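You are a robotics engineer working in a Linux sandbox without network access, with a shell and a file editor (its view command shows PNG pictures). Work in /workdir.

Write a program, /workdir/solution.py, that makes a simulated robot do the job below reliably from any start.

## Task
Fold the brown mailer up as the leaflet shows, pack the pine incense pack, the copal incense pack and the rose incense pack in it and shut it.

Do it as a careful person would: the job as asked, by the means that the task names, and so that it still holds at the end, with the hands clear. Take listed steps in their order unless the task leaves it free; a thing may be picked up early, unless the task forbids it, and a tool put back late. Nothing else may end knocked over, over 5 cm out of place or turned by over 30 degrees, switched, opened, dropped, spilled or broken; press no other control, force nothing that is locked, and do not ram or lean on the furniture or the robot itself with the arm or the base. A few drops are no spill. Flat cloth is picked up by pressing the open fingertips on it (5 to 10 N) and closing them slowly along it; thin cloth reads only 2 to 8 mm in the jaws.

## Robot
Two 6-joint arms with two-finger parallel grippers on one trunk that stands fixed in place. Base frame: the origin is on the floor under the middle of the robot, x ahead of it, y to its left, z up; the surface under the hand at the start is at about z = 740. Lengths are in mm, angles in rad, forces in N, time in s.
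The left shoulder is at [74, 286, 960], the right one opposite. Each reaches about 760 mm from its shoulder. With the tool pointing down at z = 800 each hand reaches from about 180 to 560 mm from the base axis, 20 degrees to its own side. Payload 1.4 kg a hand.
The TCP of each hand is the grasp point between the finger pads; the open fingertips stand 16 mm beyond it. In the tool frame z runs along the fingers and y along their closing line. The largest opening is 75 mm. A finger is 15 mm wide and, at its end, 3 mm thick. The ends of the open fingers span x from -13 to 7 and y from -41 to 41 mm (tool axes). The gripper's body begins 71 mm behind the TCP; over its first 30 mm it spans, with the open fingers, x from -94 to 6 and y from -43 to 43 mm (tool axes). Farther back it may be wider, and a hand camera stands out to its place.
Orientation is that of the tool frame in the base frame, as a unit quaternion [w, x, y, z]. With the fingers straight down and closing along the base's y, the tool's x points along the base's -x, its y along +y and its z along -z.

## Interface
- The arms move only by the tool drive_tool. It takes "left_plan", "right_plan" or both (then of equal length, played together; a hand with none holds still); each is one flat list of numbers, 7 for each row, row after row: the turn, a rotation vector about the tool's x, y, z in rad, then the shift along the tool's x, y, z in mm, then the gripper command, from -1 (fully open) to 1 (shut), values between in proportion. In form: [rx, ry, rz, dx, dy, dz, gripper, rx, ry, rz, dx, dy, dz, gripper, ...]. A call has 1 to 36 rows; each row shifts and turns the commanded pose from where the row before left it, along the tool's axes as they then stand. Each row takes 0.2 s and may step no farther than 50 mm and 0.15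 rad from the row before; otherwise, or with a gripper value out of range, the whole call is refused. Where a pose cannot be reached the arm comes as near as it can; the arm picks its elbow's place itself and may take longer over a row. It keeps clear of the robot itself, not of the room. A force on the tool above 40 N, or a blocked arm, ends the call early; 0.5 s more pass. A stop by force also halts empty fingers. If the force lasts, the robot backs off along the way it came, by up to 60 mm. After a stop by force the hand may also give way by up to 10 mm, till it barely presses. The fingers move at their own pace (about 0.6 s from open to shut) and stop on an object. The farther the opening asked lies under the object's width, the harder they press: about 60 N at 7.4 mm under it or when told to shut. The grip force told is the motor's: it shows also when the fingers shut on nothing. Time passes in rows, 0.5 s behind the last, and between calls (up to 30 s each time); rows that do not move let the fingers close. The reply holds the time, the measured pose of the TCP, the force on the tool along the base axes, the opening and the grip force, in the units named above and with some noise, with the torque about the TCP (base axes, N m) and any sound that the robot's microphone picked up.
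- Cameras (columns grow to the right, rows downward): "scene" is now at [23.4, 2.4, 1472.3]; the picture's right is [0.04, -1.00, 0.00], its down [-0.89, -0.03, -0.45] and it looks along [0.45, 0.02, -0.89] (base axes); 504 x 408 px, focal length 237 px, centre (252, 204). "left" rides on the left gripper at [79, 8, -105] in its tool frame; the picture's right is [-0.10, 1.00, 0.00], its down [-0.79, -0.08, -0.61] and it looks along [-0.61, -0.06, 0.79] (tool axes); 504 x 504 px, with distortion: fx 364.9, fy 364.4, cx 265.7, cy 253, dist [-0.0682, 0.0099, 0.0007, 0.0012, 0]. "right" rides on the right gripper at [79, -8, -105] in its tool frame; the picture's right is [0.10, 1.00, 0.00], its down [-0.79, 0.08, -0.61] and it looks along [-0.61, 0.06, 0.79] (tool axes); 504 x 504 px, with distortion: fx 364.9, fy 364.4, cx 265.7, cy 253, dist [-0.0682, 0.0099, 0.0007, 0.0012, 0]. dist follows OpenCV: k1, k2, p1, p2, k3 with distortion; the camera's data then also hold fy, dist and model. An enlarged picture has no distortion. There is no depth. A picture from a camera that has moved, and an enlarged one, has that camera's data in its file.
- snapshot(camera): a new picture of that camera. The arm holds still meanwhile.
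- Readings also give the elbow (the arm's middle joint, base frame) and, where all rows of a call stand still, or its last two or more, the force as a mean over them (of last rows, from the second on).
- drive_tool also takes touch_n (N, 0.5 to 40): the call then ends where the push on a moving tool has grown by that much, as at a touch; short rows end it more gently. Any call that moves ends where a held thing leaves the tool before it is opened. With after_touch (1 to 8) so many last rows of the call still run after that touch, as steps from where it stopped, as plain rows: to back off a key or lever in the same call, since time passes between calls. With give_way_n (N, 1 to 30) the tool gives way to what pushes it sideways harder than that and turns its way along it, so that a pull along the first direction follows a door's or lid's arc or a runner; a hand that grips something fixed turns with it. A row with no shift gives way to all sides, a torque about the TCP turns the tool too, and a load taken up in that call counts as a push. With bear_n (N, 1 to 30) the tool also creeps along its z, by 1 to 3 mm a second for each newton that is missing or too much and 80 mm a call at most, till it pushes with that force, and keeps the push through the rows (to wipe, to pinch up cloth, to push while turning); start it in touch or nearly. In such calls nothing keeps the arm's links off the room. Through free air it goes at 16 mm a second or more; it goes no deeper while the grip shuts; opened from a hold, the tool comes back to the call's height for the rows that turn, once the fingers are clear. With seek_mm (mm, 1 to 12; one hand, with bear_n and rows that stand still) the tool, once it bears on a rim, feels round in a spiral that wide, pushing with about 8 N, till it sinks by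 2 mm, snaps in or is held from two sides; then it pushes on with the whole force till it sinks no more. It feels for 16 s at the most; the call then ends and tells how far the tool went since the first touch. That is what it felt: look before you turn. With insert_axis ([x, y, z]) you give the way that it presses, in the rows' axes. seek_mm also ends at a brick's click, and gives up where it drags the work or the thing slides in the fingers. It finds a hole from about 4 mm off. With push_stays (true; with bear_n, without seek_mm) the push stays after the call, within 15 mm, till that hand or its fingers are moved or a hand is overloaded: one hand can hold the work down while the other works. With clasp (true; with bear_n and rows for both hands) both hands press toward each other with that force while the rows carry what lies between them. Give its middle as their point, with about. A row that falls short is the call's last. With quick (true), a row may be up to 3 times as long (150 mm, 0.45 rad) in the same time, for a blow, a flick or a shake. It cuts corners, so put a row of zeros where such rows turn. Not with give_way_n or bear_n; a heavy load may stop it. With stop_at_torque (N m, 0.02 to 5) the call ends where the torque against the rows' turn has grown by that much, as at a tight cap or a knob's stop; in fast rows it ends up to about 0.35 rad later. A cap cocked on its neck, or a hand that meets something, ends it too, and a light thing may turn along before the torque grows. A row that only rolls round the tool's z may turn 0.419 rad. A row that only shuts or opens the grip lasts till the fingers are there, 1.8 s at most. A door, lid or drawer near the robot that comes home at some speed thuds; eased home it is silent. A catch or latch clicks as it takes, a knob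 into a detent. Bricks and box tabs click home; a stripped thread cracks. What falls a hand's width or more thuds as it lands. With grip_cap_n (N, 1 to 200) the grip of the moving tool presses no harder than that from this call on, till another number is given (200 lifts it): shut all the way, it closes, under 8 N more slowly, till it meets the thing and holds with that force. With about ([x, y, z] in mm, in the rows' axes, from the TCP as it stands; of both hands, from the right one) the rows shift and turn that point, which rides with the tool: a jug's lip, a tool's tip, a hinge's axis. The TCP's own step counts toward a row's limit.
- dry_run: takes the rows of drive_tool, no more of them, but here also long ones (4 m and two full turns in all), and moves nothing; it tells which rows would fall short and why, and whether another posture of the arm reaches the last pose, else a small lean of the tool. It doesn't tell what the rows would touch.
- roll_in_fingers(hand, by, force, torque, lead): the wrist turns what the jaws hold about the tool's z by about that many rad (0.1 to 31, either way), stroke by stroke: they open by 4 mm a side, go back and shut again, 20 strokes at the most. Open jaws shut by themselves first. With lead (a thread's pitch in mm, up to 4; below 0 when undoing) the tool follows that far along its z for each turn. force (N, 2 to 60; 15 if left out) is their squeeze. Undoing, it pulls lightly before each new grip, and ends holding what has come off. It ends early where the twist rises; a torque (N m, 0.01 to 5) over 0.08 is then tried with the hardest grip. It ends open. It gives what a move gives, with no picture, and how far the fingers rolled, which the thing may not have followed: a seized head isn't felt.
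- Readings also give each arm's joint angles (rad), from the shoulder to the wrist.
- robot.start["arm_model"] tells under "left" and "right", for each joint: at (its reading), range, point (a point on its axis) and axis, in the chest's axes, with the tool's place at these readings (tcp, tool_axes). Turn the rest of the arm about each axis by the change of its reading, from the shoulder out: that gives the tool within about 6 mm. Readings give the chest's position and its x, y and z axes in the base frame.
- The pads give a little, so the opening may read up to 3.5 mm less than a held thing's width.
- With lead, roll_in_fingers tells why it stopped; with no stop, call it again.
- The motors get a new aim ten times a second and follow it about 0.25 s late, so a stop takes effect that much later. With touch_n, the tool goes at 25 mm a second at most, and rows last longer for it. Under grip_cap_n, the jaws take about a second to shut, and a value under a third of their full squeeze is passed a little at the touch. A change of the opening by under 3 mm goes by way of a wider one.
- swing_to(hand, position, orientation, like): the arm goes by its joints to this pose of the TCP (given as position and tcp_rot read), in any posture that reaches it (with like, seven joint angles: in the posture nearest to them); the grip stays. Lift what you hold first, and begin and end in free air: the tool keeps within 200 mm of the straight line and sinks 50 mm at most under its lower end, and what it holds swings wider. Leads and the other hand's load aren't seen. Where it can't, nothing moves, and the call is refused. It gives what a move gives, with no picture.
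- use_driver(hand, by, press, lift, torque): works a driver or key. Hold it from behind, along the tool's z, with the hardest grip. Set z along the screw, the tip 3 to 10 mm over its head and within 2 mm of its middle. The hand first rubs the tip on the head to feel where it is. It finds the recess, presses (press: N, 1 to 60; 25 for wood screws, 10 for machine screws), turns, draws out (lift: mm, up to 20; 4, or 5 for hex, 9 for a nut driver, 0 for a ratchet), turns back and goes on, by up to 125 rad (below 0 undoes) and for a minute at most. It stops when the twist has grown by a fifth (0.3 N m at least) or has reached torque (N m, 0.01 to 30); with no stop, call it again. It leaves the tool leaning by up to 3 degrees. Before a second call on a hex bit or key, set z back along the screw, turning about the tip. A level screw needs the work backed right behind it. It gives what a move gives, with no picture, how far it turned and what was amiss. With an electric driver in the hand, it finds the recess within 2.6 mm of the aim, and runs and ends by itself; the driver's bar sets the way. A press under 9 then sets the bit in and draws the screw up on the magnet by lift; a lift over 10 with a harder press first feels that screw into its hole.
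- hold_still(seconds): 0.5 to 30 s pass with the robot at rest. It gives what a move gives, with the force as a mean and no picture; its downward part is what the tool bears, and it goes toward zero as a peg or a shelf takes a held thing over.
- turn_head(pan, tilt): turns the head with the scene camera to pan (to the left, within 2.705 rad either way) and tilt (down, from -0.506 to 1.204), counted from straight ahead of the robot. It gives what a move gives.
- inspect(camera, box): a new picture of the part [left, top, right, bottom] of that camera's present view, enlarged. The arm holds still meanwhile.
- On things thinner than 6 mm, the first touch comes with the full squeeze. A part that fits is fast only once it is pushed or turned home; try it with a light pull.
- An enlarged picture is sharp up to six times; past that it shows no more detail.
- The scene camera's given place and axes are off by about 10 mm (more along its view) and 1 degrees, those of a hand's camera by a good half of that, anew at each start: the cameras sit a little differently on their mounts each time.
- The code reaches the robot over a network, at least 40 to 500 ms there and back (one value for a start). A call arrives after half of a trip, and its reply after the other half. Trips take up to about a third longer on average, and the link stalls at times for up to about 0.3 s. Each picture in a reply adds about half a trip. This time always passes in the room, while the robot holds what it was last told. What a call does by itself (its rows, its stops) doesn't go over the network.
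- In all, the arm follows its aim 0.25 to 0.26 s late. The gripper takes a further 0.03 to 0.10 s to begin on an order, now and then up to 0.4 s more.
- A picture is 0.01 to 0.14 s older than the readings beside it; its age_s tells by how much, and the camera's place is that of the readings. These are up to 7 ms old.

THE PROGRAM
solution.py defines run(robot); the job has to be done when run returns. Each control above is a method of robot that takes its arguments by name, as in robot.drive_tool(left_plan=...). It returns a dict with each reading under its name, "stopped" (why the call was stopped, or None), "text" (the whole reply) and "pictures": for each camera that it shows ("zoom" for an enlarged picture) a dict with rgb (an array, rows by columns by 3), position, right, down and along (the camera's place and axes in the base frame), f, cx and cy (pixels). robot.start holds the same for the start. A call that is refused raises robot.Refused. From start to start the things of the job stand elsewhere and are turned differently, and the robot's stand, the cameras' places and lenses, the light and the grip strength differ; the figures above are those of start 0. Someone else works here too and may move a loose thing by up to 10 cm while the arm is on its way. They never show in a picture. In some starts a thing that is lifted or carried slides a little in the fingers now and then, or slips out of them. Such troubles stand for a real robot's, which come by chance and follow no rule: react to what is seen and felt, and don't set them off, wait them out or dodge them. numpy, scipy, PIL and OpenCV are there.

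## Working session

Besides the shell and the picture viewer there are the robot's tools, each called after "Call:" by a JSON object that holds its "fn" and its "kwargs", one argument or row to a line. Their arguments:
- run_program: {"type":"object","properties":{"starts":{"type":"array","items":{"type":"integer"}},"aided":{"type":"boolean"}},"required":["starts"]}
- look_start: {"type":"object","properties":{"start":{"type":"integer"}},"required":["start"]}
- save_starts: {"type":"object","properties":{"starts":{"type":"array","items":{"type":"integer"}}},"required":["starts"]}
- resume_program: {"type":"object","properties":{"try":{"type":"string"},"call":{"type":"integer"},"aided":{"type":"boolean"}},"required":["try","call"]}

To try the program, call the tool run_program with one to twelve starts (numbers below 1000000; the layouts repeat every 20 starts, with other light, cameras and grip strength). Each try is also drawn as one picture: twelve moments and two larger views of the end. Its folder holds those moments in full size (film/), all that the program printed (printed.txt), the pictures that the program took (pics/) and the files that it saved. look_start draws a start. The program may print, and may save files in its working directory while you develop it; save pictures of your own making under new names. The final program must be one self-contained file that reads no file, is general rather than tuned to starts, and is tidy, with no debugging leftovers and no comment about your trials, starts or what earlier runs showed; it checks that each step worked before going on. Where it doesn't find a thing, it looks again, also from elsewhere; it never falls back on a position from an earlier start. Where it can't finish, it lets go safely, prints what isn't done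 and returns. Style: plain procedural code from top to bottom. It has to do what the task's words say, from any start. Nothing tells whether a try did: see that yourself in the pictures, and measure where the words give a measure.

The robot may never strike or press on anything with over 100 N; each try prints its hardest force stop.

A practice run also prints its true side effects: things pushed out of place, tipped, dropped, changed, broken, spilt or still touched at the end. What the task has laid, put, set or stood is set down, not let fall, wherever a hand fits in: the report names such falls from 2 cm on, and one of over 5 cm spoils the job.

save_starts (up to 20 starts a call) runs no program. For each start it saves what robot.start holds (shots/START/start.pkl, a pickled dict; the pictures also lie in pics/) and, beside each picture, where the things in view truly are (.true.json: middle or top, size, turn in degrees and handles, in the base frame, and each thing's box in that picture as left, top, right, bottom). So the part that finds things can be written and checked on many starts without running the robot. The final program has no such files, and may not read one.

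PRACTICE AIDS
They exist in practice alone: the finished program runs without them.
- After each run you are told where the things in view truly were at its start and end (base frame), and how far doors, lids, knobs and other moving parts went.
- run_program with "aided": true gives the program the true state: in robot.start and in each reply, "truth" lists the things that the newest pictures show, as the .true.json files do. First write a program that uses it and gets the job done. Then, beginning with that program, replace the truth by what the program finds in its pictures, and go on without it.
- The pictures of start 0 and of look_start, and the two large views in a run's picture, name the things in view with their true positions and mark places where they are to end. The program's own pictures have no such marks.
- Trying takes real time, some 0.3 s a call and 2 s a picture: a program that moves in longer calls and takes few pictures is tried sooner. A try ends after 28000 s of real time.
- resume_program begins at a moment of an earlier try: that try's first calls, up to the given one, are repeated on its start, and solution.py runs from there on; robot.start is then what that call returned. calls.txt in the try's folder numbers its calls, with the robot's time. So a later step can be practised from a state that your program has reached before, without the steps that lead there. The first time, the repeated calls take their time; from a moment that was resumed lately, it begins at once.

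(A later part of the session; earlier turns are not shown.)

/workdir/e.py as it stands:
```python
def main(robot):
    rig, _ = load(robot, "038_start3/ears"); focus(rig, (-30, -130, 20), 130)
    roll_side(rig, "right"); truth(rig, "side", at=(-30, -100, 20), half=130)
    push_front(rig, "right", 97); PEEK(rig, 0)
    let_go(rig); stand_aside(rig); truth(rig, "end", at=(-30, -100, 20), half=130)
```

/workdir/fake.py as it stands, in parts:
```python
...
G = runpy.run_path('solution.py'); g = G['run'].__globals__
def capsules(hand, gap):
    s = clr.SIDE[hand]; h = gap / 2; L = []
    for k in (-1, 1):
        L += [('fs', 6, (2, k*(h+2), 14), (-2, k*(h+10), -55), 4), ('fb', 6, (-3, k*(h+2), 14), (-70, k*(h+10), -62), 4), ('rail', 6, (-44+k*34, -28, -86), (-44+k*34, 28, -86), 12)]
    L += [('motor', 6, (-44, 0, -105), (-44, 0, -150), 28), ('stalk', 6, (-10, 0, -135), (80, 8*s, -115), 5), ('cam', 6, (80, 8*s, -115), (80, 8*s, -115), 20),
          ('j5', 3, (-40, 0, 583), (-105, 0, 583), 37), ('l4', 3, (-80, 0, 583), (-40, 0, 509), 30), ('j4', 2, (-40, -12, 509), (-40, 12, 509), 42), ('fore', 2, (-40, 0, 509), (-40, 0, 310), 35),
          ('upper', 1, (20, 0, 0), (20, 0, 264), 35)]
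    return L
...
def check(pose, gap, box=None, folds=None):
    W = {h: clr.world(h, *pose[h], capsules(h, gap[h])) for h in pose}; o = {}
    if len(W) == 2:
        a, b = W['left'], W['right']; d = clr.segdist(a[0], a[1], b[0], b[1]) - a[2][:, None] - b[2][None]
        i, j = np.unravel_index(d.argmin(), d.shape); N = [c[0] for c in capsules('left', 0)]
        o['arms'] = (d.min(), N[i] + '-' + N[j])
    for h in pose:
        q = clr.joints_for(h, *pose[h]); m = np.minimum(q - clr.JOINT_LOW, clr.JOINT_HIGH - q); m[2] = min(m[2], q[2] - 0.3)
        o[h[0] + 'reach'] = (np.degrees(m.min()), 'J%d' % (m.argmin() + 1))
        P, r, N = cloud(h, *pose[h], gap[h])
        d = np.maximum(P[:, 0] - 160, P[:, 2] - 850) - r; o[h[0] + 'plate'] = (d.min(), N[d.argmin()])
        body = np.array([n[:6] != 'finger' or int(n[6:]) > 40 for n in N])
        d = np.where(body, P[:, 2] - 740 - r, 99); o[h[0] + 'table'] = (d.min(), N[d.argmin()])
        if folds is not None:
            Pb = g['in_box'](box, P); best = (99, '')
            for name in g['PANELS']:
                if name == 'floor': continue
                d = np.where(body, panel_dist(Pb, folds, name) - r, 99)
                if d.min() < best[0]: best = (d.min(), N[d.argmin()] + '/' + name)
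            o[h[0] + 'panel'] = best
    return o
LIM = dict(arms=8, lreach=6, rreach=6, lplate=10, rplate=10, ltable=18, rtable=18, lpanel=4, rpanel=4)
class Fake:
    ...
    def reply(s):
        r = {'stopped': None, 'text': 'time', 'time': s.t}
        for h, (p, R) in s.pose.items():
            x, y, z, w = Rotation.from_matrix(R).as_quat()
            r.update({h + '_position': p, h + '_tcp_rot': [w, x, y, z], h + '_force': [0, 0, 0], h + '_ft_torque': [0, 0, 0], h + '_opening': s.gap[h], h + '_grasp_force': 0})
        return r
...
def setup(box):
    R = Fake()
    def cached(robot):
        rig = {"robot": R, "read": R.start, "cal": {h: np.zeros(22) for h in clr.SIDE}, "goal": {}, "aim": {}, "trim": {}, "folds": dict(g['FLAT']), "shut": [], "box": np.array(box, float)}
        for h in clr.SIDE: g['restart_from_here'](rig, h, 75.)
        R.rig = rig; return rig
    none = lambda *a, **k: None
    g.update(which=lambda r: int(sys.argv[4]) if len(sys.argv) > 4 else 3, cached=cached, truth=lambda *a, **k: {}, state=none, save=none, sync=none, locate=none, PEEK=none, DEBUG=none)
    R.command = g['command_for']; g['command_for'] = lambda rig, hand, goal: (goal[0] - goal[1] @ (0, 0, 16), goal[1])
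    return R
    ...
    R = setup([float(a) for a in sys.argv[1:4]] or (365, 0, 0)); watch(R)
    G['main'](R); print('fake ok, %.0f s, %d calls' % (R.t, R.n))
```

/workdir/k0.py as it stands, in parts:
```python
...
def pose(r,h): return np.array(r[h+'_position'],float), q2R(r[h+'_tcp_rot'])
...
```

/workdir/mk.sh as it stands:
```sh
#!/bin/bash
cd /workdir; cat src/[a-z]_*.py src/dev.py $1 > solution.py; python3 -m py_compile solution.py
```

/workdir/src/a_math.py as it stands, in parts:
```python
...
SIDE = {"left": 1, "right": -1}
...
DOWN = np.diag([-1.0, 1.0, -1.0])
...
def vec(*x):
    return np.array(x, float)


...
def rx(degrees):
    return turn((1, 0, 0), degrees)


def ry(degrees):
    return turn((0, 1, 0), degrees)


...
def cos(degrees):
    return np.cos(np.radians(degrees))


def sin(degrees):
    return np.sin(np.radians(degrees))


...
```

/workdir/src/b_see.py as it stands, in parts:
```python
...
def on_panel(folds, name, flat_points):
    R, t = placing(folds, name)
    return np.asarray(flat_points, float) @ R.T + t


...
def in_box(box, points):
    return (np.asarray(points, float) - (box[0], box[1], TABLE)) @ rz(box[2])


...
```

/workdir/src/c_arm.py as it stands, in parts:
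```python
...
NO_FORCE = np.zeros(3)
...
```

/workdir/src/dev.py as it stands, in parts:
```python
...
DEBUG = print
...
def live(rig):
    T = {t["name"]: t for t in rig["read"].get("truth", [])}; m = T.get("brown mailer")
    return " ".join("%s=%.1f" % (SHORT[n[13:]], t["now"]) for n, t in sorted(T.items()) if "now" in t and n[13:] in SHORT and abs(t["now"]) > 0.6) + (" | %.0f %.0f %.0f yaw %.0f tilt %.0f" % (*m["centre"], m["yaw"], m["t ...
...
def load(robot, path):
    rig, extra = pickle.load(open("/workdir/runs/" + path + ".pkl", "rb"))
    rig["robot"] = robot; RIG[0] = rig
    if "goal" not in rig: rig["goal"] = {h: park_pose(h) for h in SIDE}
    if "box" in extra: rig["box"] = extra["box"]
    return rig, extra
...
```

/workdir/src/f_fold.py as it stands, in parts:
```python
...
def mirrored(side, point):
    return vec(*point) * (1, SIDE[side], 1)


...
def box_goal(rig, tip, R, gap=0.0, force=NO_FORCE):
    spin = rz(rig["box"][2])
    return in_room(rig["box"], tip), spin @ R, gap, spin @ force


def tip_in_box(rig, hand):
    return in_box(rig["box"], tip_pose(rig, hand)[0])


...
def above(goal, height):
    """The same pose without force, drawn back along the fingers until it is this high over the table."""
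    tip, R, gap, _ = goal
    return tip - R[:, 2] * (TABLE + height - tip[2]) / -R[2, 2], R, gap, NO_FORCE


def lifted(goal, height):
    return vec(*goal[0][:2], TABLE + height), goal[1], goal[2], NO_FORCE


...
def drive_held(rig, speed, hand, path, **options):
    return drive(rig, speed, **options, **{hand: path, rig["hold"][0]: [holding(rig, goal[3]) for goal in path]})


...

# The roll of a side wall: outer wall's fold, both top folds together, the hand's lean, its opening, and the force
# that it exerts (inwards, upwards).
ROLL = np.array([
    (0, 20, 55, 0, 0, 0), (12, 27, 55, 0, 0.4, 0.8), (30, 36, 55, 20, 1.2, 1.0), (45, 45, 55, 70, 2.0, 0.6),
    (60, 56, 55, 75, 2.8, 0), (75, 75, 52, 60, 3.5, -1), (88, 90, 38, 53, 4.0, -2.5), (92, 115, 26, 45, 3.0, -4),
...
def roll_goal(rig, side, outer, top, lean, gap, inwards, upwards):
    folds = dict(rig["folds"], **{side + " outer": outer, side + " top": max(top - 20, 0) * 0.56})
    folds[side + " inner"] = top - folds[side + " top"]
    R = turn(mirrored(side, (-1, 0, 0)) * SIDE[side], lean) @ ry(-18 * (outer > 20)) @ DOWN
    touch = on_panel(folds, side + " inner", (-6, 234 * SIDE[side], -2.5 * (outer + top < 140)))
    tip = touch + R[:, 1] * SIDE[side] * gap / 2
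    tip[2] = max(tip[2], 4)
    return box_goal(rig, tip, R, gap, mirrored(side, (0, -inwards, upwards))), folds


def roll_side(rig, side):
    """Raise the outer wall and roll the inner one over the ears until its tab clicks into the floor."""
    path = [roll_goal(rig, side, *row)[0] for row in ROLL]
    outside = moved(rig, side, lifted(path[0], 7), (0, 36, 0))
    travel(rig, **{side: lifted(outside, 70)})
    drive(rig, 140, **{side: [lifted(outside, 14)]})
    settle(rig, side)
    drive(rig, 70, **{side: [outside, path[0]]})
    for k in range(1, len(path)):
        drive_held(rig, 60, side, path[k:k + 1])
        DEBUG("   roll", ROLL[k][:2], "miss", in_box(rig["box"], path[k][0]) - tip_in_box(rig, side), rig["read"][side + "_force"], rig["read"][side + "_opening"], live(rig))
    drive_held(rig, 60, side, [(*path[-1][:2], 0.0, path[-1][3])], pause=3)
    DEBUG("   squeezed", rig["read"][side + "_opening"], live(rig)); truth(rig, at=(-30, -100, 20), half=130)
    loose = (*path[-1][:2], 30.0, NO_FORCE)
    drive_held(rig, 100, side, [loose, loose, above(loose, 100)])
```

View /workdir/pics/a.png

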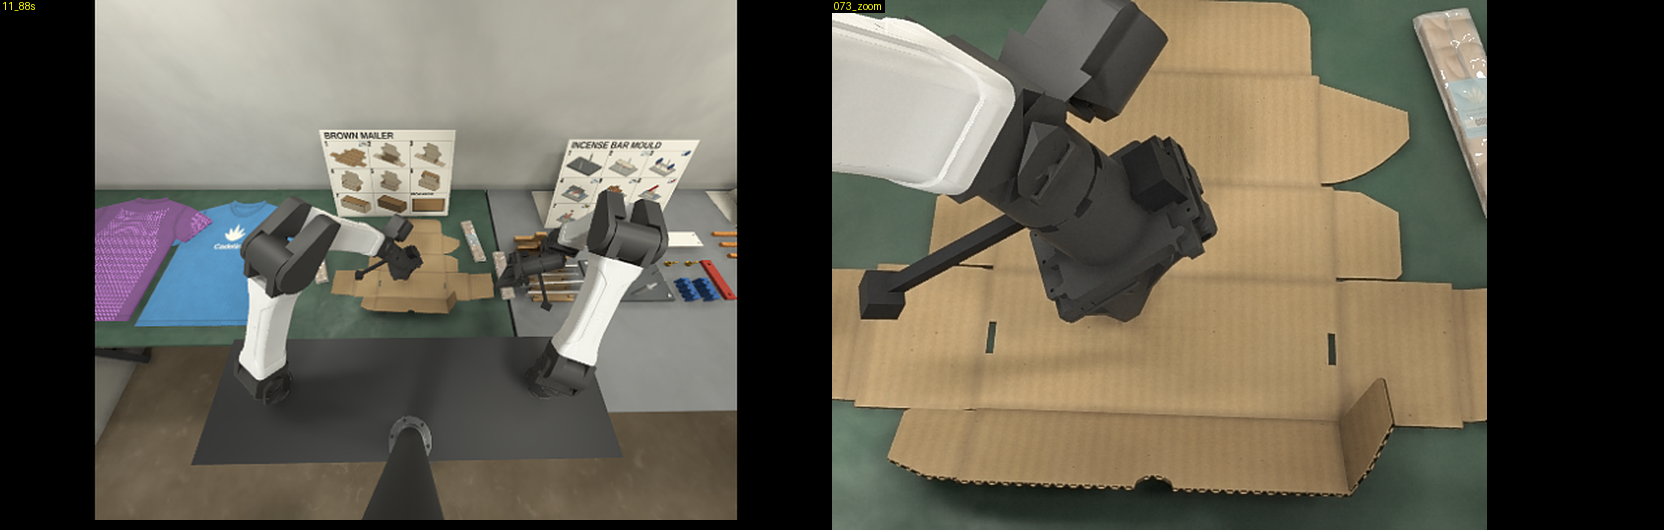

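```bash
cd /workdir; python3 - <<'E'
s=open('src/f_fold.py').read()
s=s.replace('(0, 20, 55, 0, 0, 0), (12, 27, 55, 0, 0.4, 0.8), (30, 36, 55, 20, 1.2, 1.0), (45, 45, 55, 70, 2.0, 0.6),','(0, 20, 36, 0, 0, 0), (12, 27, 40, 0, 0.4, 0.8), (30, 36, 47, 20, 1.2, 1.0), (45, 45, 53, 70, 2.0, 0.6),')
s=s.replace('''    tip[2] = max(tip[2], 4)
''','''    tip += mirrored(side, (0, np.interp(outer, (0, 30), (8, 0)), np.interp(outer, (0, 12, 30), (-9, -8, 0))))
''')
s=s.replace('(0, 36, 0))\n    travel','(0, 28, 0))\n    travel')
open('src/f_fold.py','w').write(s)
s=open('fake.py').read()
s=s.replace("('j5', 3, (-40, 0, 583), (-105, 0, 583), 37)","('j5', 3, (-40, 0, 583), (-110, 0, 583), 41)")
s=s.replace("        body = np.array","        d = np.maximum(P[:, 1] + 400, P[:, 2] - 782) - r; o[h[0] + 'rack'] = (d.min(), N[d.argmin()])\n        body = np.array")
s=s.replace("LIM = dict(","LIM = dict(rrack=12, ")
s=s.replace("PEEK=none,","PEEK=none, focus=none, live=none, learn=none, load=lambda r, p: (loaded(r, p), {}),")
s=s.replace("    none = lambda","""    def loaded(robot, path):
        import pickle; rig = cached(robot); old = pickle.load(open('/workdir/runs/' + path + '.pkl', 'rb'))[0]
        for k in ('folds', 'box', 'hold', 'goal'):
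            if k in old: rig[k] = old[k]
        for h in clr.SIDE:
            t, Rr = rig['goal'][h][:2]; R.pose[h] = rig['aim'][h] = (t - Rr @ (0, 0, 16), Rr); R.gap[h] = rig['goal'][h][2]
        rig['read'] = R.reply(); return rig
    none = lambda""")
s=s.replace("    G['main'](R);","    G['main'](R);")
open('fake.py','w').write(s)
E
./mk.sh e.py; python3 fake.py 360 0 0 3
```

```text
  ?? roll_side:1046 main:1156 | rpanel 2 finger45/right outer @2/3
  ?? roll_side:1046 main:1156 | rpanel -1 finger45/right outer @0/1
  ?? roll_side:1048 main:1156 | rpanel -1 finger45/right top @0/4
  ?? roll_side:1051 main:1156 | rpanel 2 finger45/right outer @0/7
fake ok, 39 s, 25 calls
```

Call:
{"fn": "resume_program", "kwargs": {
  "try": "038_start3",
  "call": 52,
  "aided": true
}}

```text
start 3: the program ran to its end; ended at 121 s after 29 calls; force stops 0; side effects: none; picture: runs/040_start3/film.png
truly, at the start (base frame, mm): brown mailer middle [362.0, -10.0, 741.0], turned -93.0 degrees; pine incense pack middle [450.0, 313.0, 748.0], turned -72.0 degrees; brown mailer inside top [366.0, -10.0, 743.0], turned -93.0 degrees; copal incense pack middle [530.0, -226.0, 748.0], turned -79.0 degrees; rose incense pack middle [392.0, -311.0, 748.0], turned -89.0 degrees; brown mailer right inner wall middle [352.0, -236.0, 741.0], turned to -0.0 degrees (shut 90.0, open 0.0); brown mailer right wall top middle [353.0, -198.0, 741.0], turned to -0.0 degrees (shut 90.0, open 0.0); brown mailer right outer wall middle [355.0, -159.0, 741.0], turned to -0.0 degrees (shut 90.0, open 0.0); brown mailer right back ear middle [437.0, -145.0, 741.0], turned to 0.0 degrees (shut 90.0, open 0.0); brown mailer right front ear middle [275.0, -137.0, 741.0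], turned to -0.0 degrees (shut 90.0, open 0.0); brown mailer right lid wing middle [519.0, -145.0, 741.0], turned to 0.0 degrees (shut 90.0, open 0.0); mould wall middle [377.0, -455.0, 763.0], turned -90.0 degrees; blue t-shirt middle [489.0, 640.0, 742.0], its own corners (two of the hem, then the upper outer ends) [[229.0, 822.0, 742.0], [229.0, 458.0, 743.0], [616.0, 365.0, 743.0], [616.0, 915.0, 743.0]], the middle of its top edge [713.0, 640.0, 742.0], 100% lying open; mould wall middle [346.0, -455.0, 763.0], turned -90.0 degrees; mould wall middle [408.0, -455.0, 763.0], turned -90.0 degrees; mould wall middle [315.0, -455.0, 763.0], turned -90.0 degrees
truly, at the end (base frame, mm): brown mailer middle [359.0, -11.0, 742.0], turned -93.0 degrees; pine incense pack middle [450.0, 313.0, 748.0], turned -72.0 degrees; brown mailer inside top [363.0, -11.0, 743.0], turned -93.0 degrees; copal incense pack middle [530.0, -226.0, 748.0], turned -79.0 degrees; rose incense pack middle [392.0, -311.0, 748.0], turned -89.0 degrees; mould wall middle [315.0, -455.0, 763.0], turned -90.0 degrees; mould wall middle [346.0, -455.0, 763.0], turned -90.0 degrees; mould wall middle [377.0, -455.0, 763.0], turned -90.0 degrees; mould wall middle [408.0, -455.0, 763.0], turned -90.0 degrees; brown mailer left inner wall middle [369.0, 214.0, 742.0], turned to -0.0 degrees (shut 90.0, open 0.0); parts rack middle [420.0, -455.0, 749.0], turned -90.0 degrees; rammer middle [446.0, -455.0, 771.0], turned -90.0 degrees; brown mailer right wall top middle [353.0, -145.0, 813.0], turned to 15.4 degrees (shut 90.0, open 0.0); brown mailer right inner wall middle [353.0, -129.0, 847.0], turned to 29.5 degrees (shut 90.0, open 0.0); brown mailer left wall top middle [367.0, 176.0,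 742.0], turned to -0.1 degrees (shut 90.0, open 0.0); rammer middle [486.0, -455.0, 771.0], turned -90.0 degrees
truly, parts that move: brown mailer right inner wall turns from 90 (shut) to 0 (open) degrees: -0 at the start, -0 to 55.4 on the way, 29.5 at the end; brown mailer right wall top turns from 90 (shut) to 0 (open) degrees: -0 at the start, -1.1 to 36.7 on the way, 15.4 at the end; brown mailer right outer wall turns from 90 (shut) to 0 (open) degrees: -0 at the start, -0 to 138.2 on the way, 72.9 at the end; brown mailer right back ear turns from 90 (shut) to 0 (open) degrees: 0 at the start, 0 to 0.1 on the way, 0.1 at the end; brown mailer right front ear turns from 90 (shut) to 0 (open) degrees: -0 at the start, -0 to 144.4 on the way, 81.9 at the end; brown mailer right lid wing turns from 90 (shut) to 0 (open) degrees: 0 at the start, 0 to 0 on the way, 0 at the end; brown mailer back wall turns from 90 (shut) to 0 (open) degrees: 0 at the start, 0 to 0.2 on the way, 0.1 at the end; brown mailer front wall turns from 90 (shut) to 0 (open) degrees: 34.2 at the start, 12 to 93 on the way, 46.3 at the end
focus | F=34.2 Rfe=58.4 Ri=20.4 Rt=-1.1 | 358 -11 741 yaw -93 tilt 0
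   roll [12. 27.] miss [1.  1.6 3.5] [0.4, -1.2, 0.5] 0.0 F=34.2 Rfe=58.3 Ri=36.0 Ro=3.0 Rt=6.4 | 358 -11 741 yaw -93 tilt 0
   roll [30. 36.] miss [-0.1 -1.3  1.2] [1.3, -1.6, 2.1] 19.7 F=34.2 Rfe=58.3 Ri=38.7 Ro=27.1 Rt=8.6 | 358 -11 741 yaw -93 tilt 0
   roll [45. 45.] miss [ 0.   0.3 -1.4] [0.0, -3.4, 0.6] 70.2 F=34.2 Rfe=58.3 Ri=37.4 Ro=46.1 Rt=8.2 | 358 -11 741 yaw -93 tilt 0
   roll [60. 56.] miss [ 1.3 -2.2 -1.8] [0.3, -0.9, 1.7] 74.2 F=34.2 Rfe=66.1 Ri=41.8 Ro=63.5 Rt=9.7 | 358 -11 741 yaw -93 tilt 0
   roll [75. 75.] miss [ 1.5 -5.  -4.4] [-3.1, -1.4, 1.4] 60.5 F=34.2 Rfe=86.5 Ri=45.1 Ro=86.6 Rt=11.5 | 358 -11 741 yaw -93 tilt 0
   roll [88. 90.] miss [ 1.5 -9.2 -5. ] [-2.2, -1.9, 2.8] 53.2 F=34.3 Rfe=113.2 Ri=42.6 Ro=108.9 Rt=9.9 | 358 -11 741 yaw -93 tilt 0
   roll [ 92. 115.] miss [ -0.3 -14.7  -9.1] [-2.4, -0.7, 3.6] 45.1 F=31.8 Rfe=138.2 Ri=44.2 Ro=123.1 Rt=10.9 | 358 -11 741 yaw -93 tilt 0
   roll [ 92. 140.] miss [ -1.9 -23.4 -12. ] [-2.5, -0.1, 6.0] 33.2 F=27.5 Rfe=144.4 Ri=50.7 Ro=130.2 Rt=20.5 | 358 -11 741 yaw -93 tilt 0
   roll [ 91. 165.] miss [ -3.1 -33.8 -17.5] [-4.1, 2.1, 11.4] 21.1 F=22.0 Rfe=142.6 Ri=55.4 Ro=132.8 Rt=36.7 | 358 -11 741 yaw -93 tilt 0
   roll [ 90. 180.] miss [ -8.8 -44.2 -20.1] [-2.9, 3.2, 12.4] 9.2 F=12.0 Rfe=142.5 Ri=34.2 Ro=138.2 Rt=32.2 | 358 -11 741 yaw -93 tilt 0
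   squeezed 0.0 F=12.6 Rfe=142.1 Ri=38.7 Ro=137.5 Rt=20.3 | 358 -11 741 yaw -93 tilt 0
 | F=12.6 Rfe=142.1 Ri=38.7 Ro=137.5 Rt=20.3 | 358 -11 741 yaw -93 tilt 0
side | F=26.4 Rfe=94.3 Ri=28.9 Ro=94.3 Rt=14.9 | 358 -11 741 yaw -93 tilt 0
   push front short -0.8 miss [-0.9 -1.6 -4. ] [-13.2, -2.3, 2.0] [ 9.2 -0.3 -1.1]
      live F=93.0 Rfe=88.7 Ri=29.5 Ro=72.9 Rt=15.4 | 359 -11 741 yaw -93 tilt 0
      live F=46.3 Rfe=81.9 Ri=29.5 Ro=72.9 Rt=15.4 | 359 -11 741 yaw -93 tilt 0
end | Ri=29.5 Rt=15.4 | 359 -11 742 yaw -93 tilt 0
```

```bash
cd /workdir
python3 - <<'E'
import numpy as np
e=lambda a:np.array([np.cos(np.radians(a)),np.sin(np.radians(a))])
for o,t,i,r,s in ((62,10,45,55,55),(74,14,56,56,55),(80,20,72,56,50),(83,26,86,55,42),(85,32,100,53,35),(88,42,113,50,30),(90,60,112,48,28),(90,80,100,48,28)):
    a=o+t+i; p=np.array([113.3,1.5])+71.1*e(o)+6.7*e(o+t)+r*e(a)-1.5*e(a+90); b=np.array([113.3,1.5])+s*e(o)-1.5*e(o+90)
    d=b-p; print(o,t,i,p.round(),b.round(),'gap %.0f lean %.0f'%(np.hypot(*d),np.degrees(np.arctan2(-d[1],d[0]))))
E
python3 - <<'E'
s=open('src/f_fold.py').read()
a=s.index('# The roll of'); b=s.index('def roll_side')
s=s[:a]+'''# The roll of a side wall: the folds of outer wall, top and inner wall; how far from its crease one fingertip touches
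# the inner wall; the hand's lean and opening; the force that it exerts (inwards, upwards).
ROLL = np.array([
    (0, 0, 8, 51, 36, 0, 0, 0), (12, 4, 22, 48, 40, 0, 0.3, 0.6), (30, 8, 36, 48, 47, 20, 0.8, 0.7),
    (46, 9, 40, 52, 53, 75, 1.2, 0.3), (62, 10, 45, 55, 55, 75, 1.5, -0.5), (74, 14, 56, 56, 48, 75, 1.5, -2),
    (80, 20, 72, 56, 33, 68, 1.2, -3.5), (83, 26, 86, 55, 26, 59, 1, -4.5), (85, 32, 100, 53, 15, 46, 0.5, -4.5),
    (88, 42, 113, 50, 3, 28, 0, -3), (90, 60, 112, 48, 0, 16, 0, -2), (90, 80, 100, 48, 0, 10, 0, -2)])


def roll_goal(rig, side, outer, top, inner, reach, lean, gap, inwards, upwards):
    folds = dict(rig["folds"], **{side + " outer": outer, side + " top": top, side + " inner": inner})
    R = rx(-lean * SIDE[side]) @ ry(-18 * (outer > 20)) @ DOWN
    touch = on_panel(folds, side + " inner", (-6, (191.1 + reach) * SIDE[side], -2.5 * (outer + top + inner < 140)))
    return box_goal(rig, touch + R[:, 1] * SIDE[side] * gap / 2, R, gap, mirrored(side, (0, -inwards, upwards))), folds


'''+s[b:]
s=s.replace('ROLL[k][:2]','ROLL[k][:3]')
s=s.replace('''    loose = (*path[-1][:2], 30.0, NO_FORCE)''','''    drive_held(rig, 60, side, [(*path[-1][:2], 0.0, vec(0, 0, -18))], pause=1)
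    DEBUG("   pressed", rig["read"][side + "_opening"], live(rig))
    loose = (*path[-1][:2], 30.0, NO_FORCE)''')
open('src/f_fold.py','w').write(s)
E
./mk.sh e.py; python3 fake.py 360 0 0 3
```

```text
62 10 45 [125. 120.] [140.  49.] gap 73 lean 78
74 14 56 [ 89. 111.] [130.  54.] gap 70 lean 54
80 20 72 [69. 87.] [123.  50.] gap 66 lean 34
83 26 86 [66. 66.] [120.  43.] gap 58 lean 23
85 32 100 [73. 48.] [118.  36.] gap 46 lean 14
88 42 113 [87. 34.] [116.  31.] gap 29 lean 5
90 60 112 [99. 29.] [115.  30.] gap 15 lean -3
90 80 100 [105.  26.] [115.  30.] gap 10 lean -21
  ?? roll_side:1044 main:1156 | rpanel 0 finger45/right outer @2/3
  ?? roll_side:1044 main:1156 | rpanel 1 finger45/right outer @0/1
  ?? roll_side:1044 main:1156 | rpanel 0 finger45/right inner @0/1
  ?? roll_side:1046 main:1156 | rpanel -1 finger45/right top @0/4
  ?? roll_side:1048 main:1156 | rpanel -1 finger45/right top @0/5
  ?? roll_side:1051 main:1156 | rpanel 0 finger45/right inner @0/8
fake ok, 42 s, 27 calls
```

Call:
{"fn": "resume_program", "kwargs": {
  "try": "038_start3",
  "call": 52,
  "aided": true
}}

```text
start 3: the program ran to its end; ended at 124 s after 31 calls; force stops 0; side effects: none; picture: runs/041_start3/film.png
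truly, at the start (base frame, mm): brown mailer middle [362.0, -10.0, 741.0], turned -93.0 degrees; pine incense pack middle [450.0, 313.0, 748.0], turned -72.0 degrees; brown mailer inside top [366.0, -10.0, 743.0], turned -93.0 degrees; copal incense pack middle [530.0, -226.0, 748.0], turned -79.0 degrees; rose incense pack middle [392.0, -311.0, 748.0], turned -89.0 degrees; brown mailer right inner wall middle [352.0, -236.0, 741.0], turned to -0.0 degrees (shut 90.0, open 0.0); brown mailer right wall top middle [353.0, -198.0, 741.0], turned to -0.0 degrees (shut 90.0, open 0.0); brown mailer right outer wall middle [355.0, -159.0, 741.0], turned to -0.0 degrees (shut 90.0, open 0.0); brown mailer right back ear middle [437.0, -145.0, 741.0], turned to 0.0 degrees (shut 90.0, open 0.0); brown mailer right front ear middle [275.0, -137.0, 741.0], turned to -0.0 degrees (shut 90.0, open 0.0); brown mailer right lid wing middle [519.0, -145.0, 741.0], turned to 0.0 degrees (shut 90.0, open 0.0); mould wall middle [377.0, -455.0, 763.0], turned -90.0 degrees; blue t-shirt middle [489.0, 640.0, 742.0], its own corners (two of the hem, then the upper outer ends) [[229.0, 822.0, 742.0], [229.0, 458.0, 743.0], [616.0, 365.0, 743.0], [616.0, 915.0, 743.0]], the middle of its top edge [713.0, 640.0, 742.0], 100% lying open; mould wall middle [346.0, -455.0, 763.0], turned -90.0 degrees; mould wall middle [408.0, -455.0, 763.0], turned -90.0 degrees; mould wall middle [315.0, -455.0, 763.0], turned -90.0 degrees
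truly, at the end (base frame, mm): brown mailer middle [358.0, -11.0, 741.0], turned -93.0 degrees; pine incense pack middle [450.0, 313.0, 748.0], turned -72.0 degrees; brown mailer inside top [362.0, -11.0, 743.0], turned -93.0 degrees; copal incense pack middle [530.0, -226.0, 748.0], turned -79.0 degrees; rose incense pack middle [392.0, -311.0, 748.0], turned -89.0 degrees; mould wall middle [315.0, -455.0, 763.0], turned -90.0 degrees; mould wall middle [346.0, -455.0, 763.0], turned -90.0 degrees; mould wall middle [377.0, -455.0, 763.0], turned -90.0 degrees; mould wall middle [408.0, -455.0, 763.0], turned -90.0 degrees; brown mailer right inner wall middle [351.0, -183.0, 794.0], turned to 85.0 degrees (shut 90.0, open 0.0); brown mailer left inner wall middle [368.0, 214.0, 742.0], turned to -0.0 degrees (shut 90.0, open 0.0); brown mailer right wall top middle [350.0, -196.0, 762.0], turned to 16.6 degrees (shut 90.0, open 0.0); parts rack middle [420.0, -455.0, 749.0], turned -90.0 degrees; rammer middle [446.0, -455.0, 771.0], turned -90.0 degrees; brown mailer left wall top middle [367.0, 177.0, 742.0], turned to -0.0 degrees (shut 90.0, open 0.0); rammer middle [486.0, -455.0, 771.0], turned -90.0 degrees
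truly, parts that move: brown mailer right inner wall turns from 90 (shut) to 0 (open) degrees: -0 at the start, -0 to 154.5 on the way, 85 at the end; brown mailer right wall top turns from 90 (shut) to 0 (open) degrees: -0 at the start, -1.1 to 38.9 on the way, 16.6 at the end; brown mailer right outer wall turns from 90 (shut) to 0 (open) degrees: -0 at the start, -0 to 90.6 on the way, 15 at the end; brown mailer right back ear turns from 90 (shut) to 0 (open) degrees: 0 at the start, 0 to 0 on the way, 0 at the end; brown mailer right front ear turns from 90 (shut) to 0 (open) degrees: -0 at the start, -0 to 89.9 on the way, 58.4 at the end; brown mailer right lid wing turns from 90 (shut) to 0 (open) degrees: 0 at the start, 0 to 0 on the way, 0 at the end; brown mailer back wall turns from 90 (shut) to 0 (open) degrees: 0 at the start, 0 to 0 on the way, 0 at the end; brown mailer front wall turns from 90 (shut) to 0 (open) degrees: 34.2 at the start, 34.2 to 93.4 on the way, 45.8 at the end
focus | F=34.2 Rfe=58.4 Ri=20.4 Rt=-1.1 | 358 -11 741 yaw -93 tilt 0
   roll [12.  4. 22.] miss [1.1 2.3 4.5] [3.5, -0.9, -3.2] 0.0 F=34.2 Rfe=58.3 Ri=34.7 Ro=6.0 Rt=6.2 | 358 -11 741 yaw -93 tilt 0
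   roll [30.  8. 36.] miss [-1.2  1.6  1.3] [4.2, -2.9, -1.4] 19.7 F=34.2 Rfe=58.3 Ri=41.0 Ro=27.4 Rt=9.7 | 358 -11 741 yaw -93 tilt 0
   roll [46.  9. 40.] miss [-0.5  2.3 -0.3] [0.3, -1.8, 1.1] 75.1 F=34.2 Rfe=58.3 Ri=38.5 Ro=47.0 Rt=8.7 | 358 -11 741 yaw -93 tilt 0
   roll [62. 10. 45.] miss [1.1 0.8 2. ] [1.0, -1.8, 0.3] 75.1 F=34.2 Rfe=67.2 Ri=41.3 Ro=64.7 Rt=9.7 | 358 -11 741 yaw -93 tilt 0
   roll [74. 14. 56.] miss [ 1.6 -0.9  1.2] [2.4, -2.0, -0.3] 75.1 F=34.2 Rfe=80.4 Ri=51.4 Ro=79.7 Rt=13.2 | 358 -11 741 yaw -93 tilt 0
   roll [80. 20. 72.] miss [2.3 2.2 4.1] [-3.2, -1.0, 2.1] 68.0 F=34.2 Rfe=85.3 Ri=78.6 Ro=85.3 Rt=14.0 | 358 -11 741 yaw -93 tilt 0
   roll [83. 26. 86.] miss [5.8 5.9 7.2] [-3.4, -2.4, 1.6] 59.4 F=34.2 Rfe=75.9 Ri=112.4 Ro=74.6 Rt=12.0 | 358 -11 741 yaw -93 tilt 0
   roll [ 85.  32. 100.] miss [7.4 8.6 7.7] [-0.4, -2.0, 0.9] 45.4 F=34.2 Rfe=74.1 Ri=133.8 Ro=72.4 Rt=9.8 | 358 -11 741 yaw -93 tilt 0
   roll [ 88.  42. 113.] miss [6.3 6.9 4.7] [-1.1, -0.6, 1.1] 29.2 F=34.2 Rfe=82.2 Ri=149.8 Ro=81.8 Rt=8.0 | 358 -11 741 yaw -93 tilt 0
   roll [ 90.  60. 112.] miss [5.7 3.7 2. ] [-3.0, -2.0, 3.1] 14.6 F=34.2 Rfe=87.0 Ri=154.5 Ro=87.2 Rt=16.2 | 358 -11 741 yaw -93 tilt 0
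   roll [ 90.  80. 100.] miss [ 4.7  1.6 -0.7] [0.6, 2.1, 5.1] 11.6 F=34.2 Rfe=89.7 Ri=154.0 Ro=90.3 Rt=18.3 | 358 -11 741 yaw -93 tilt 0
   squeezed 9.7 F=34.2 Rfe=89.8 Ri=147.1 Ro=90.4 Rt=27.7 | 358 -11 741 yaw -93 tilt 0
 | F=34.2 Rfe=89.8 Ri=146.9 Ro=90.4 Rt=28.0 | 358 -11 741 yaw -93 tilt 0
   pressed 8.9 F=34.2 Rfe=89.9 Ri=138.2 Ro=90.6 Rt=38.9 | 358 -11 741 yaw -93 tilt 0
side | F=34.2 Rfe=58.4 Ri=86.6 Ro=49.8 Rt=17.0 | 358 -11 741 yaw -93 tilt 0
   push front short -0.8 miss [-0.8 -0.3 -1.2] [-10.6, -0.9, 2.1] [ 9.2 -0.3 -1.1]
      live F=93.4 Rfe=63.6 Ri=85.1 Rt=16.6 | 358 -11 741 yaw -93 tilt 0
      live F=45.8 Rfe=58.4 Ro=14.9 | 358 -11 741 yaw -93 tilt 0
end | Ri=85.0 Rt=16.6 | 358 -11 741 yaw -93 tilt 0
```

```bash
cd /workdir
python3 - <<'E'
s=open('src/f_fold.py').read()
s=s.replace('ry(-18 * (outer > 20))','ry(-np.interp(outer, (0, 46), (0, 36)))').replace('(-6, (191.1 + reach)','(np.interp(outer, (0, 46), (0, 16)), (191.1 + reach)')
s=s.replace('''(88, 42, 113, 50, 3, 28, 0, -3), (90, 60, 112, 48, 0, 16, 0, -2), (90, 80, 100, 48, 0, 10, 0, -2)])''','''(88, 42, 113, 50, 3, 28, 0, -1), (90, 70, 107, 48, 0, 12, 0, 0)])''')
s=s.replace('(83, 26, 86, 55, 26, 59, 1, -4.5), (85, 32, 100, 53, 15, 46, 0.5, -4.5),','(83, 26, 86, 55, 26, 59, 1.5, -2), (85, 32, 100, 53, 15, 46, 1.5, -1.5),').replace('(80, 20, 72, 56, 33, 68, 1.2, -3.5)','(80, 20, 72, 56, 33, 68, 1.5, -2)').replace('(74, 14, 56, 56, 48, 75, 1.5, -2)','(74, 14, 56, 56, 48, 75, 1.2, -1.5)')
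a=s.index('    for k in range(1, len(path)):\n        drive_held(rig, 60, side, path[k:k + 1])')
s=s[:a]+'''    for k in range(1, len(path), 2):
        drive_held(rig, 70, side, path[k:k + 2])
        DEBUG("   roll", ROLL[k + 1][:3], "miss", in_box(rig["box"], path[k + 1][0]) - tip_in_box(rig, side), live(rig))
    for z, gap, press in ((16, 12, 0), (8, 12, 0), (6, 12, 10), (6, 12, 24), (6, 9, 24), (6, 0, 24)):
        goal = (*lifted(path[-1], z)[:2], gap, vec(0, 0, -press))
        drive_held(rig, 60, side, [goal], pause=1)
        DEBUG("   press", z, gap, press, tip_in_box(rig, side), rig["read"][side + "_force"], rig["read"][side + "_opening"], rig["read"][side + "_grasp_force"], live(rig))
    loose = (*path[-1][:2], 30.0, NO_FORCE)
    drive_held(rig, 100, side, [(*goal[:2], 30.0, NO_FORCE), loose, above(loose, 100)])
'''
open('src/f_fold.py','w').write(s)
E
./mk.sh e.py; python3 fake.py 360 0 0 3 2>&1 | tail
```

```text
  ?? roll_side:1044 main:1156 | rpanel 0 finger45/right outer @2/4
  ?? roll_side:1048 main:1156 | rplate -4 cam* @4/5
  ?? roll_side:1048 main:1156 | rplate -4 cam* @1/2
  ?? roll_side:1048 main:1156 | rplate -4 cam* @1/2
fake ok, 42 s, 25 calls
```

```bash
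cd /workdir; sed -i 's/np.interp(outer, (0, 46), (0, 16))/np.interp(outer, (0, 46), (0, 26))/; s/(6, 12, 24), (6, 9, 24), (6, 0, 24))/(6, 12, 18), (6, 9, 18), (6, 0, 18))/' src/f_fold.py; ./mk.sh e.py; python3 fake.py 360 0 0 3 2>&1 | tail
```

```text
  ?? roll_side:1044 main:1156 | rpanel 0 finger45/right outer @2/4
  ?? roll_side:1048 main:1156 | rpanel 3 cam/right front ear @0/2
  ?? roll_side:1048 main:1156 | rpanel 2 cam/right front ear @2/4
  ?? roll_side:1048 main:1156 | rpanel 2 cam/right front ear @0/3
  ?? roll_side:1048 main:1156 | rpanel 2 cam/right front ear @0/2
  ?? roll_side:1048 main:1156 | rpanel 2 cam/right front ear @0/2
fake ok, 41 s, 25 calls
```

Call:
{"fn": "resume_program", "kwargs": {
  "try": "038_start3",
  "call": 52,
  "aided": true
}}

```text
start 3: the program ran to its end; ended at 123 s after 28 calls; force stops 0; side effects: none; picture: runs/042_start3/film.png
truly, at the start (base frame, mm): brown mailer middle [362.0, -10.0, 741.0], turned -93.0 degrees; pine incense pack middle [450.0, 313.0, 748.0], turned -72.0 degrees; brown mailer inside top [366.0, -10.0, 743.0], turned -93.0 degrees; copal incense pack middle [530.0, -226.0, 748.0], turned -79.0 degrees; rose incense pack middle [392.0, -311.0, 748.0], turned -89.0 degrees; brown mailer right inner wall middle [352.0, -236.0, 741.0], turned to -0.0 degrees (shut 90.0, open 0.0); brown mailer right wall top middle [353.0, -198.0, 741.0], turned to -0.0 degrees (shut 90.0, open 0.0); brown mailer right outer wall middle [355.0, -159.0, 741.0], turned to -0.0 degrees (shut 90.0, open 0.0); brown mailer right back ear middle [437.0, -145.0, 741.0], turned to 0.0 degrees (shut 90.0, open 0.0); brown mailer right front ear middle [275.0, -137.0, 741.0], turned to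 -0.0 degrees (shut 90.0, open 0.0); brown mailer right lid wing middle [519.0, -145.0, 741.0], turned to 0.0 degrees (shut 90.0, open 0.0); mould wall middle [377.0, -455.0, 763.0], turned -90.0 degrees; blue t-shirt middle [489.0, 640.0, 742.0], its own corners (two of the hem, then the upper outer ends) [[229.0, 822.0, 742.0], [229.0, 458.0, 743.0], [616.0, 365.0, 743.0], [616.0, 915.0, 743.0]], the middle of its top edge [713.0, 640.0, 742.0], 100% lying open; mould wall middle [346.0, -455.0, 763.0], turned -90.0 degrees; mould wall middle [408.0, -455.0, 763.0], turned -90.0 degrees; mould wall middle [315.0, -455.0, 763.0], turned -90.0 degrees
truly, at the end (base frame, mm): brown mailer middle [358.0, -11.0, 741.0], turned -93.0 degrees; pine incense pack middle [450.0, 313.0, 748.0], turned -72.0 degrees; brown mailer inside top [362.0, -11.0, 743.0], turned -93.0 degrees; copal incense pack middle [530.0, -226.0, 748.0], turned -79.0 degrees; rose incense pack middle [392.0, -311.0, 748.0], turned -89.0 degrees; mould wall middle [315.0, -455.0, 763.0], turned -90.0 degrees; mould wall middle [346.0, -455.0, 763.0], turned -90.0 degrees; mould wall middle [377.0, -455.0, 763.0], turned -90.0 degrees; mould wall middle [408.0, -455.0, 763.0], turned -90.0 degrees; brown mailer right inner wall middle [351.0, -175.0, 794.0], turned to 87.7 degrees (shut 90.0, open 0.0); brown mailer right wall top middle [350.0, -195.0, 765.0], turned to 24.1 degrees (shut 90.0, open 0.0); brown mailer left inner wall middle [368.0, 214.0, 742.0], turned to -0.0 degrees (shut 90.0, open 0.0); parts rack middle [420.0, -455.0, 749.0], turned -90.0 degrees; rammer middle [446.0, -455.0, 771.0], turned -90.0 degrees; brown mailer left wall top middle [367.0, 177.0, 742.0], turned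 to -0.0 degrees (shut 90.0, open 0.0); rammer middle [486.0, -455.0, 771.0], turned -90.0 degrees
truly, parts that move: brown mailer right inner wall turns from 90 (shut) to 0 (open) degrees: -0 at the start, -0 to 153.8 on the way, 87.7 at the end; brown mailer right wall top turns from 90 (shut) to 0 (open) degrees: -0 at the start, -1.1 to 37.2 on the way, 24.1 at the end; brown mailer right outer wall turns from 90 (shut) to 0 (open) degrees: -0 at the start, -0 to 105.7 on the way, 17.3 at the end; brown mailer right back ear turns from 90 (shut) to 0 (open) degrees: 0 at the start, 0 to 0.1 on the way, 0.1 at the end; brown mailer right front ear turns from 90 (shut) to 0 (open) degrees: -0 at the start, -0 to 108.8 on the way, 59 at the end; brown mailer right lid wing turns from 90 (shut) to 0 (open) degrees: 0 at the start, 0 to 0 on the way, 0 at the end; brown mailer back wall turns from 90 (shut) to 0 (open) degrees: 0 at the start, 0 to 0 on the way, 0 at the end; brown mailer front wall turns from 90 (shut) to 0 (open) degrees: 34.2 at the start, 34.2 to 93.4 on the way, 46 at the end
focus | F=34.2 Rfe=58.4 Ri=20.4 Rt=-1.1 | 358 -11 741 yaw -93 tilt 0
   roll [30.  8. 36.] miss [1.5 0.3 3.2] F=34.2 Rfe=58.3 Ri=42.3 Ro=26.7 Rt=9.8 | 358 -11 741 yaw -93 tilt 0
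   roll [62. 10. 45.] miss [ 1.7 -0.2  2.1] F=34.2 Rfe=69.3 Ri=39.9 Ro=67.1 Rt=9.4 | 358 -11 741 yaw -93 tilt 0
   roll [80. 20. 72.] miss [ 2.  -3.2  0.2] F=34.2 Rfe=91.7 Ri=67.6 Ro=91.8 Rt=14.3 | 358 -11 741 yaw -93 tilt 0
   roll [ 85.  32. 100.] miss [-1.6 -9.  -6.6] F=34.4 Rfe=108.8 Ri=104.3 Ro=105.7 Rt=11.2 | 358 -11 741 yaw -93 tilt 0
   roll [ 90.  70. 107.] miss [-2.8  1.3 -6.7] F=34.3 Rfe=90.4 Ri=153.0 Ro=90.8 Rt=19.3 | 358 -11 741 yaw -93 tilt 0
   press 16 12 0 [  29.9 -110.4   26.1] [-3.0, -2.5, 8.5] 12.4 5.8 F=34.3 Rfe=89.9 Ri=153.8 Ro=90.4 Rt=18.4 | 358 -11 741 yaw -93 tilt 0
   press 8 12 0 [  31.9 -110.5   20.8] [-3.5, -1.8, 8.9] 12.7 6.3 F=34.3 Rfe=90.1 Ri=152.3 Ro=90.6 Rt=20.3 | 358 -11 741 yaw -93 tilt 0
   press 6 12 10 [  31.8 -111.7   18.7] [-5.8, -3.5, 23.8] 12.7 6.6 F=34.3 Rfe=90.4 Ri=151.0 Ro=90.8 Rt=21.9 | 358 -11 741 yaw -93 tilt 0
   press 6 12 18 [  28.5 -115.    14. ] [-1.9, -1.2, 27.7] 12.4 6.4 F=34.3 Rfe=90.3 Ri=150.2 Ro=90.7 Rt=22.9 | 358 -11 741 yaw -93 tilt 0
   press 6 9 18 [  28.7 -113.9   14.5] [-3.3, -3.3, 28.0] 11.1 13.6 F=34.3 Rfe=89.7 Ri=145.9 Ro=90.3 Rt=28.8 | 358 -11 741 yaw -93 tilt 0
   press 6 0 18 [  29.2 -115.7   14. ] [-3.0, -1.6, 28.5] 9.2 49.4 F=34.3 Rfe=89.4 Ri=139.6 Ro=90.1 Rt=37.2 | 358 -11 741 yaw -93 tilt 0
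side | F=34.3 Rfe=59.0 Ri=88.9 Ro=52.0 Rt=24.5 | 358 -11 741 yaw -93 tilt 0
   push front short -0.7 miss [-0.7  0.8 -0.8] [-10.2, -1.0, 0.4] [ 9.2 -0.3 -1.1]
      live F=93.4 Rfe=62.6 Ri=87.8 Rt=24.1 | 358 -11 741 yaw -93 tilt 0
      live F=46.0 Rfe=59.0 Ri=87.7 Ro=17.3 | 358 -11 741 yaw -93 tilt 0
end | Ri=87.7 Rt=24.1 | 358 -11 741 yaw -93 tilt 0
```

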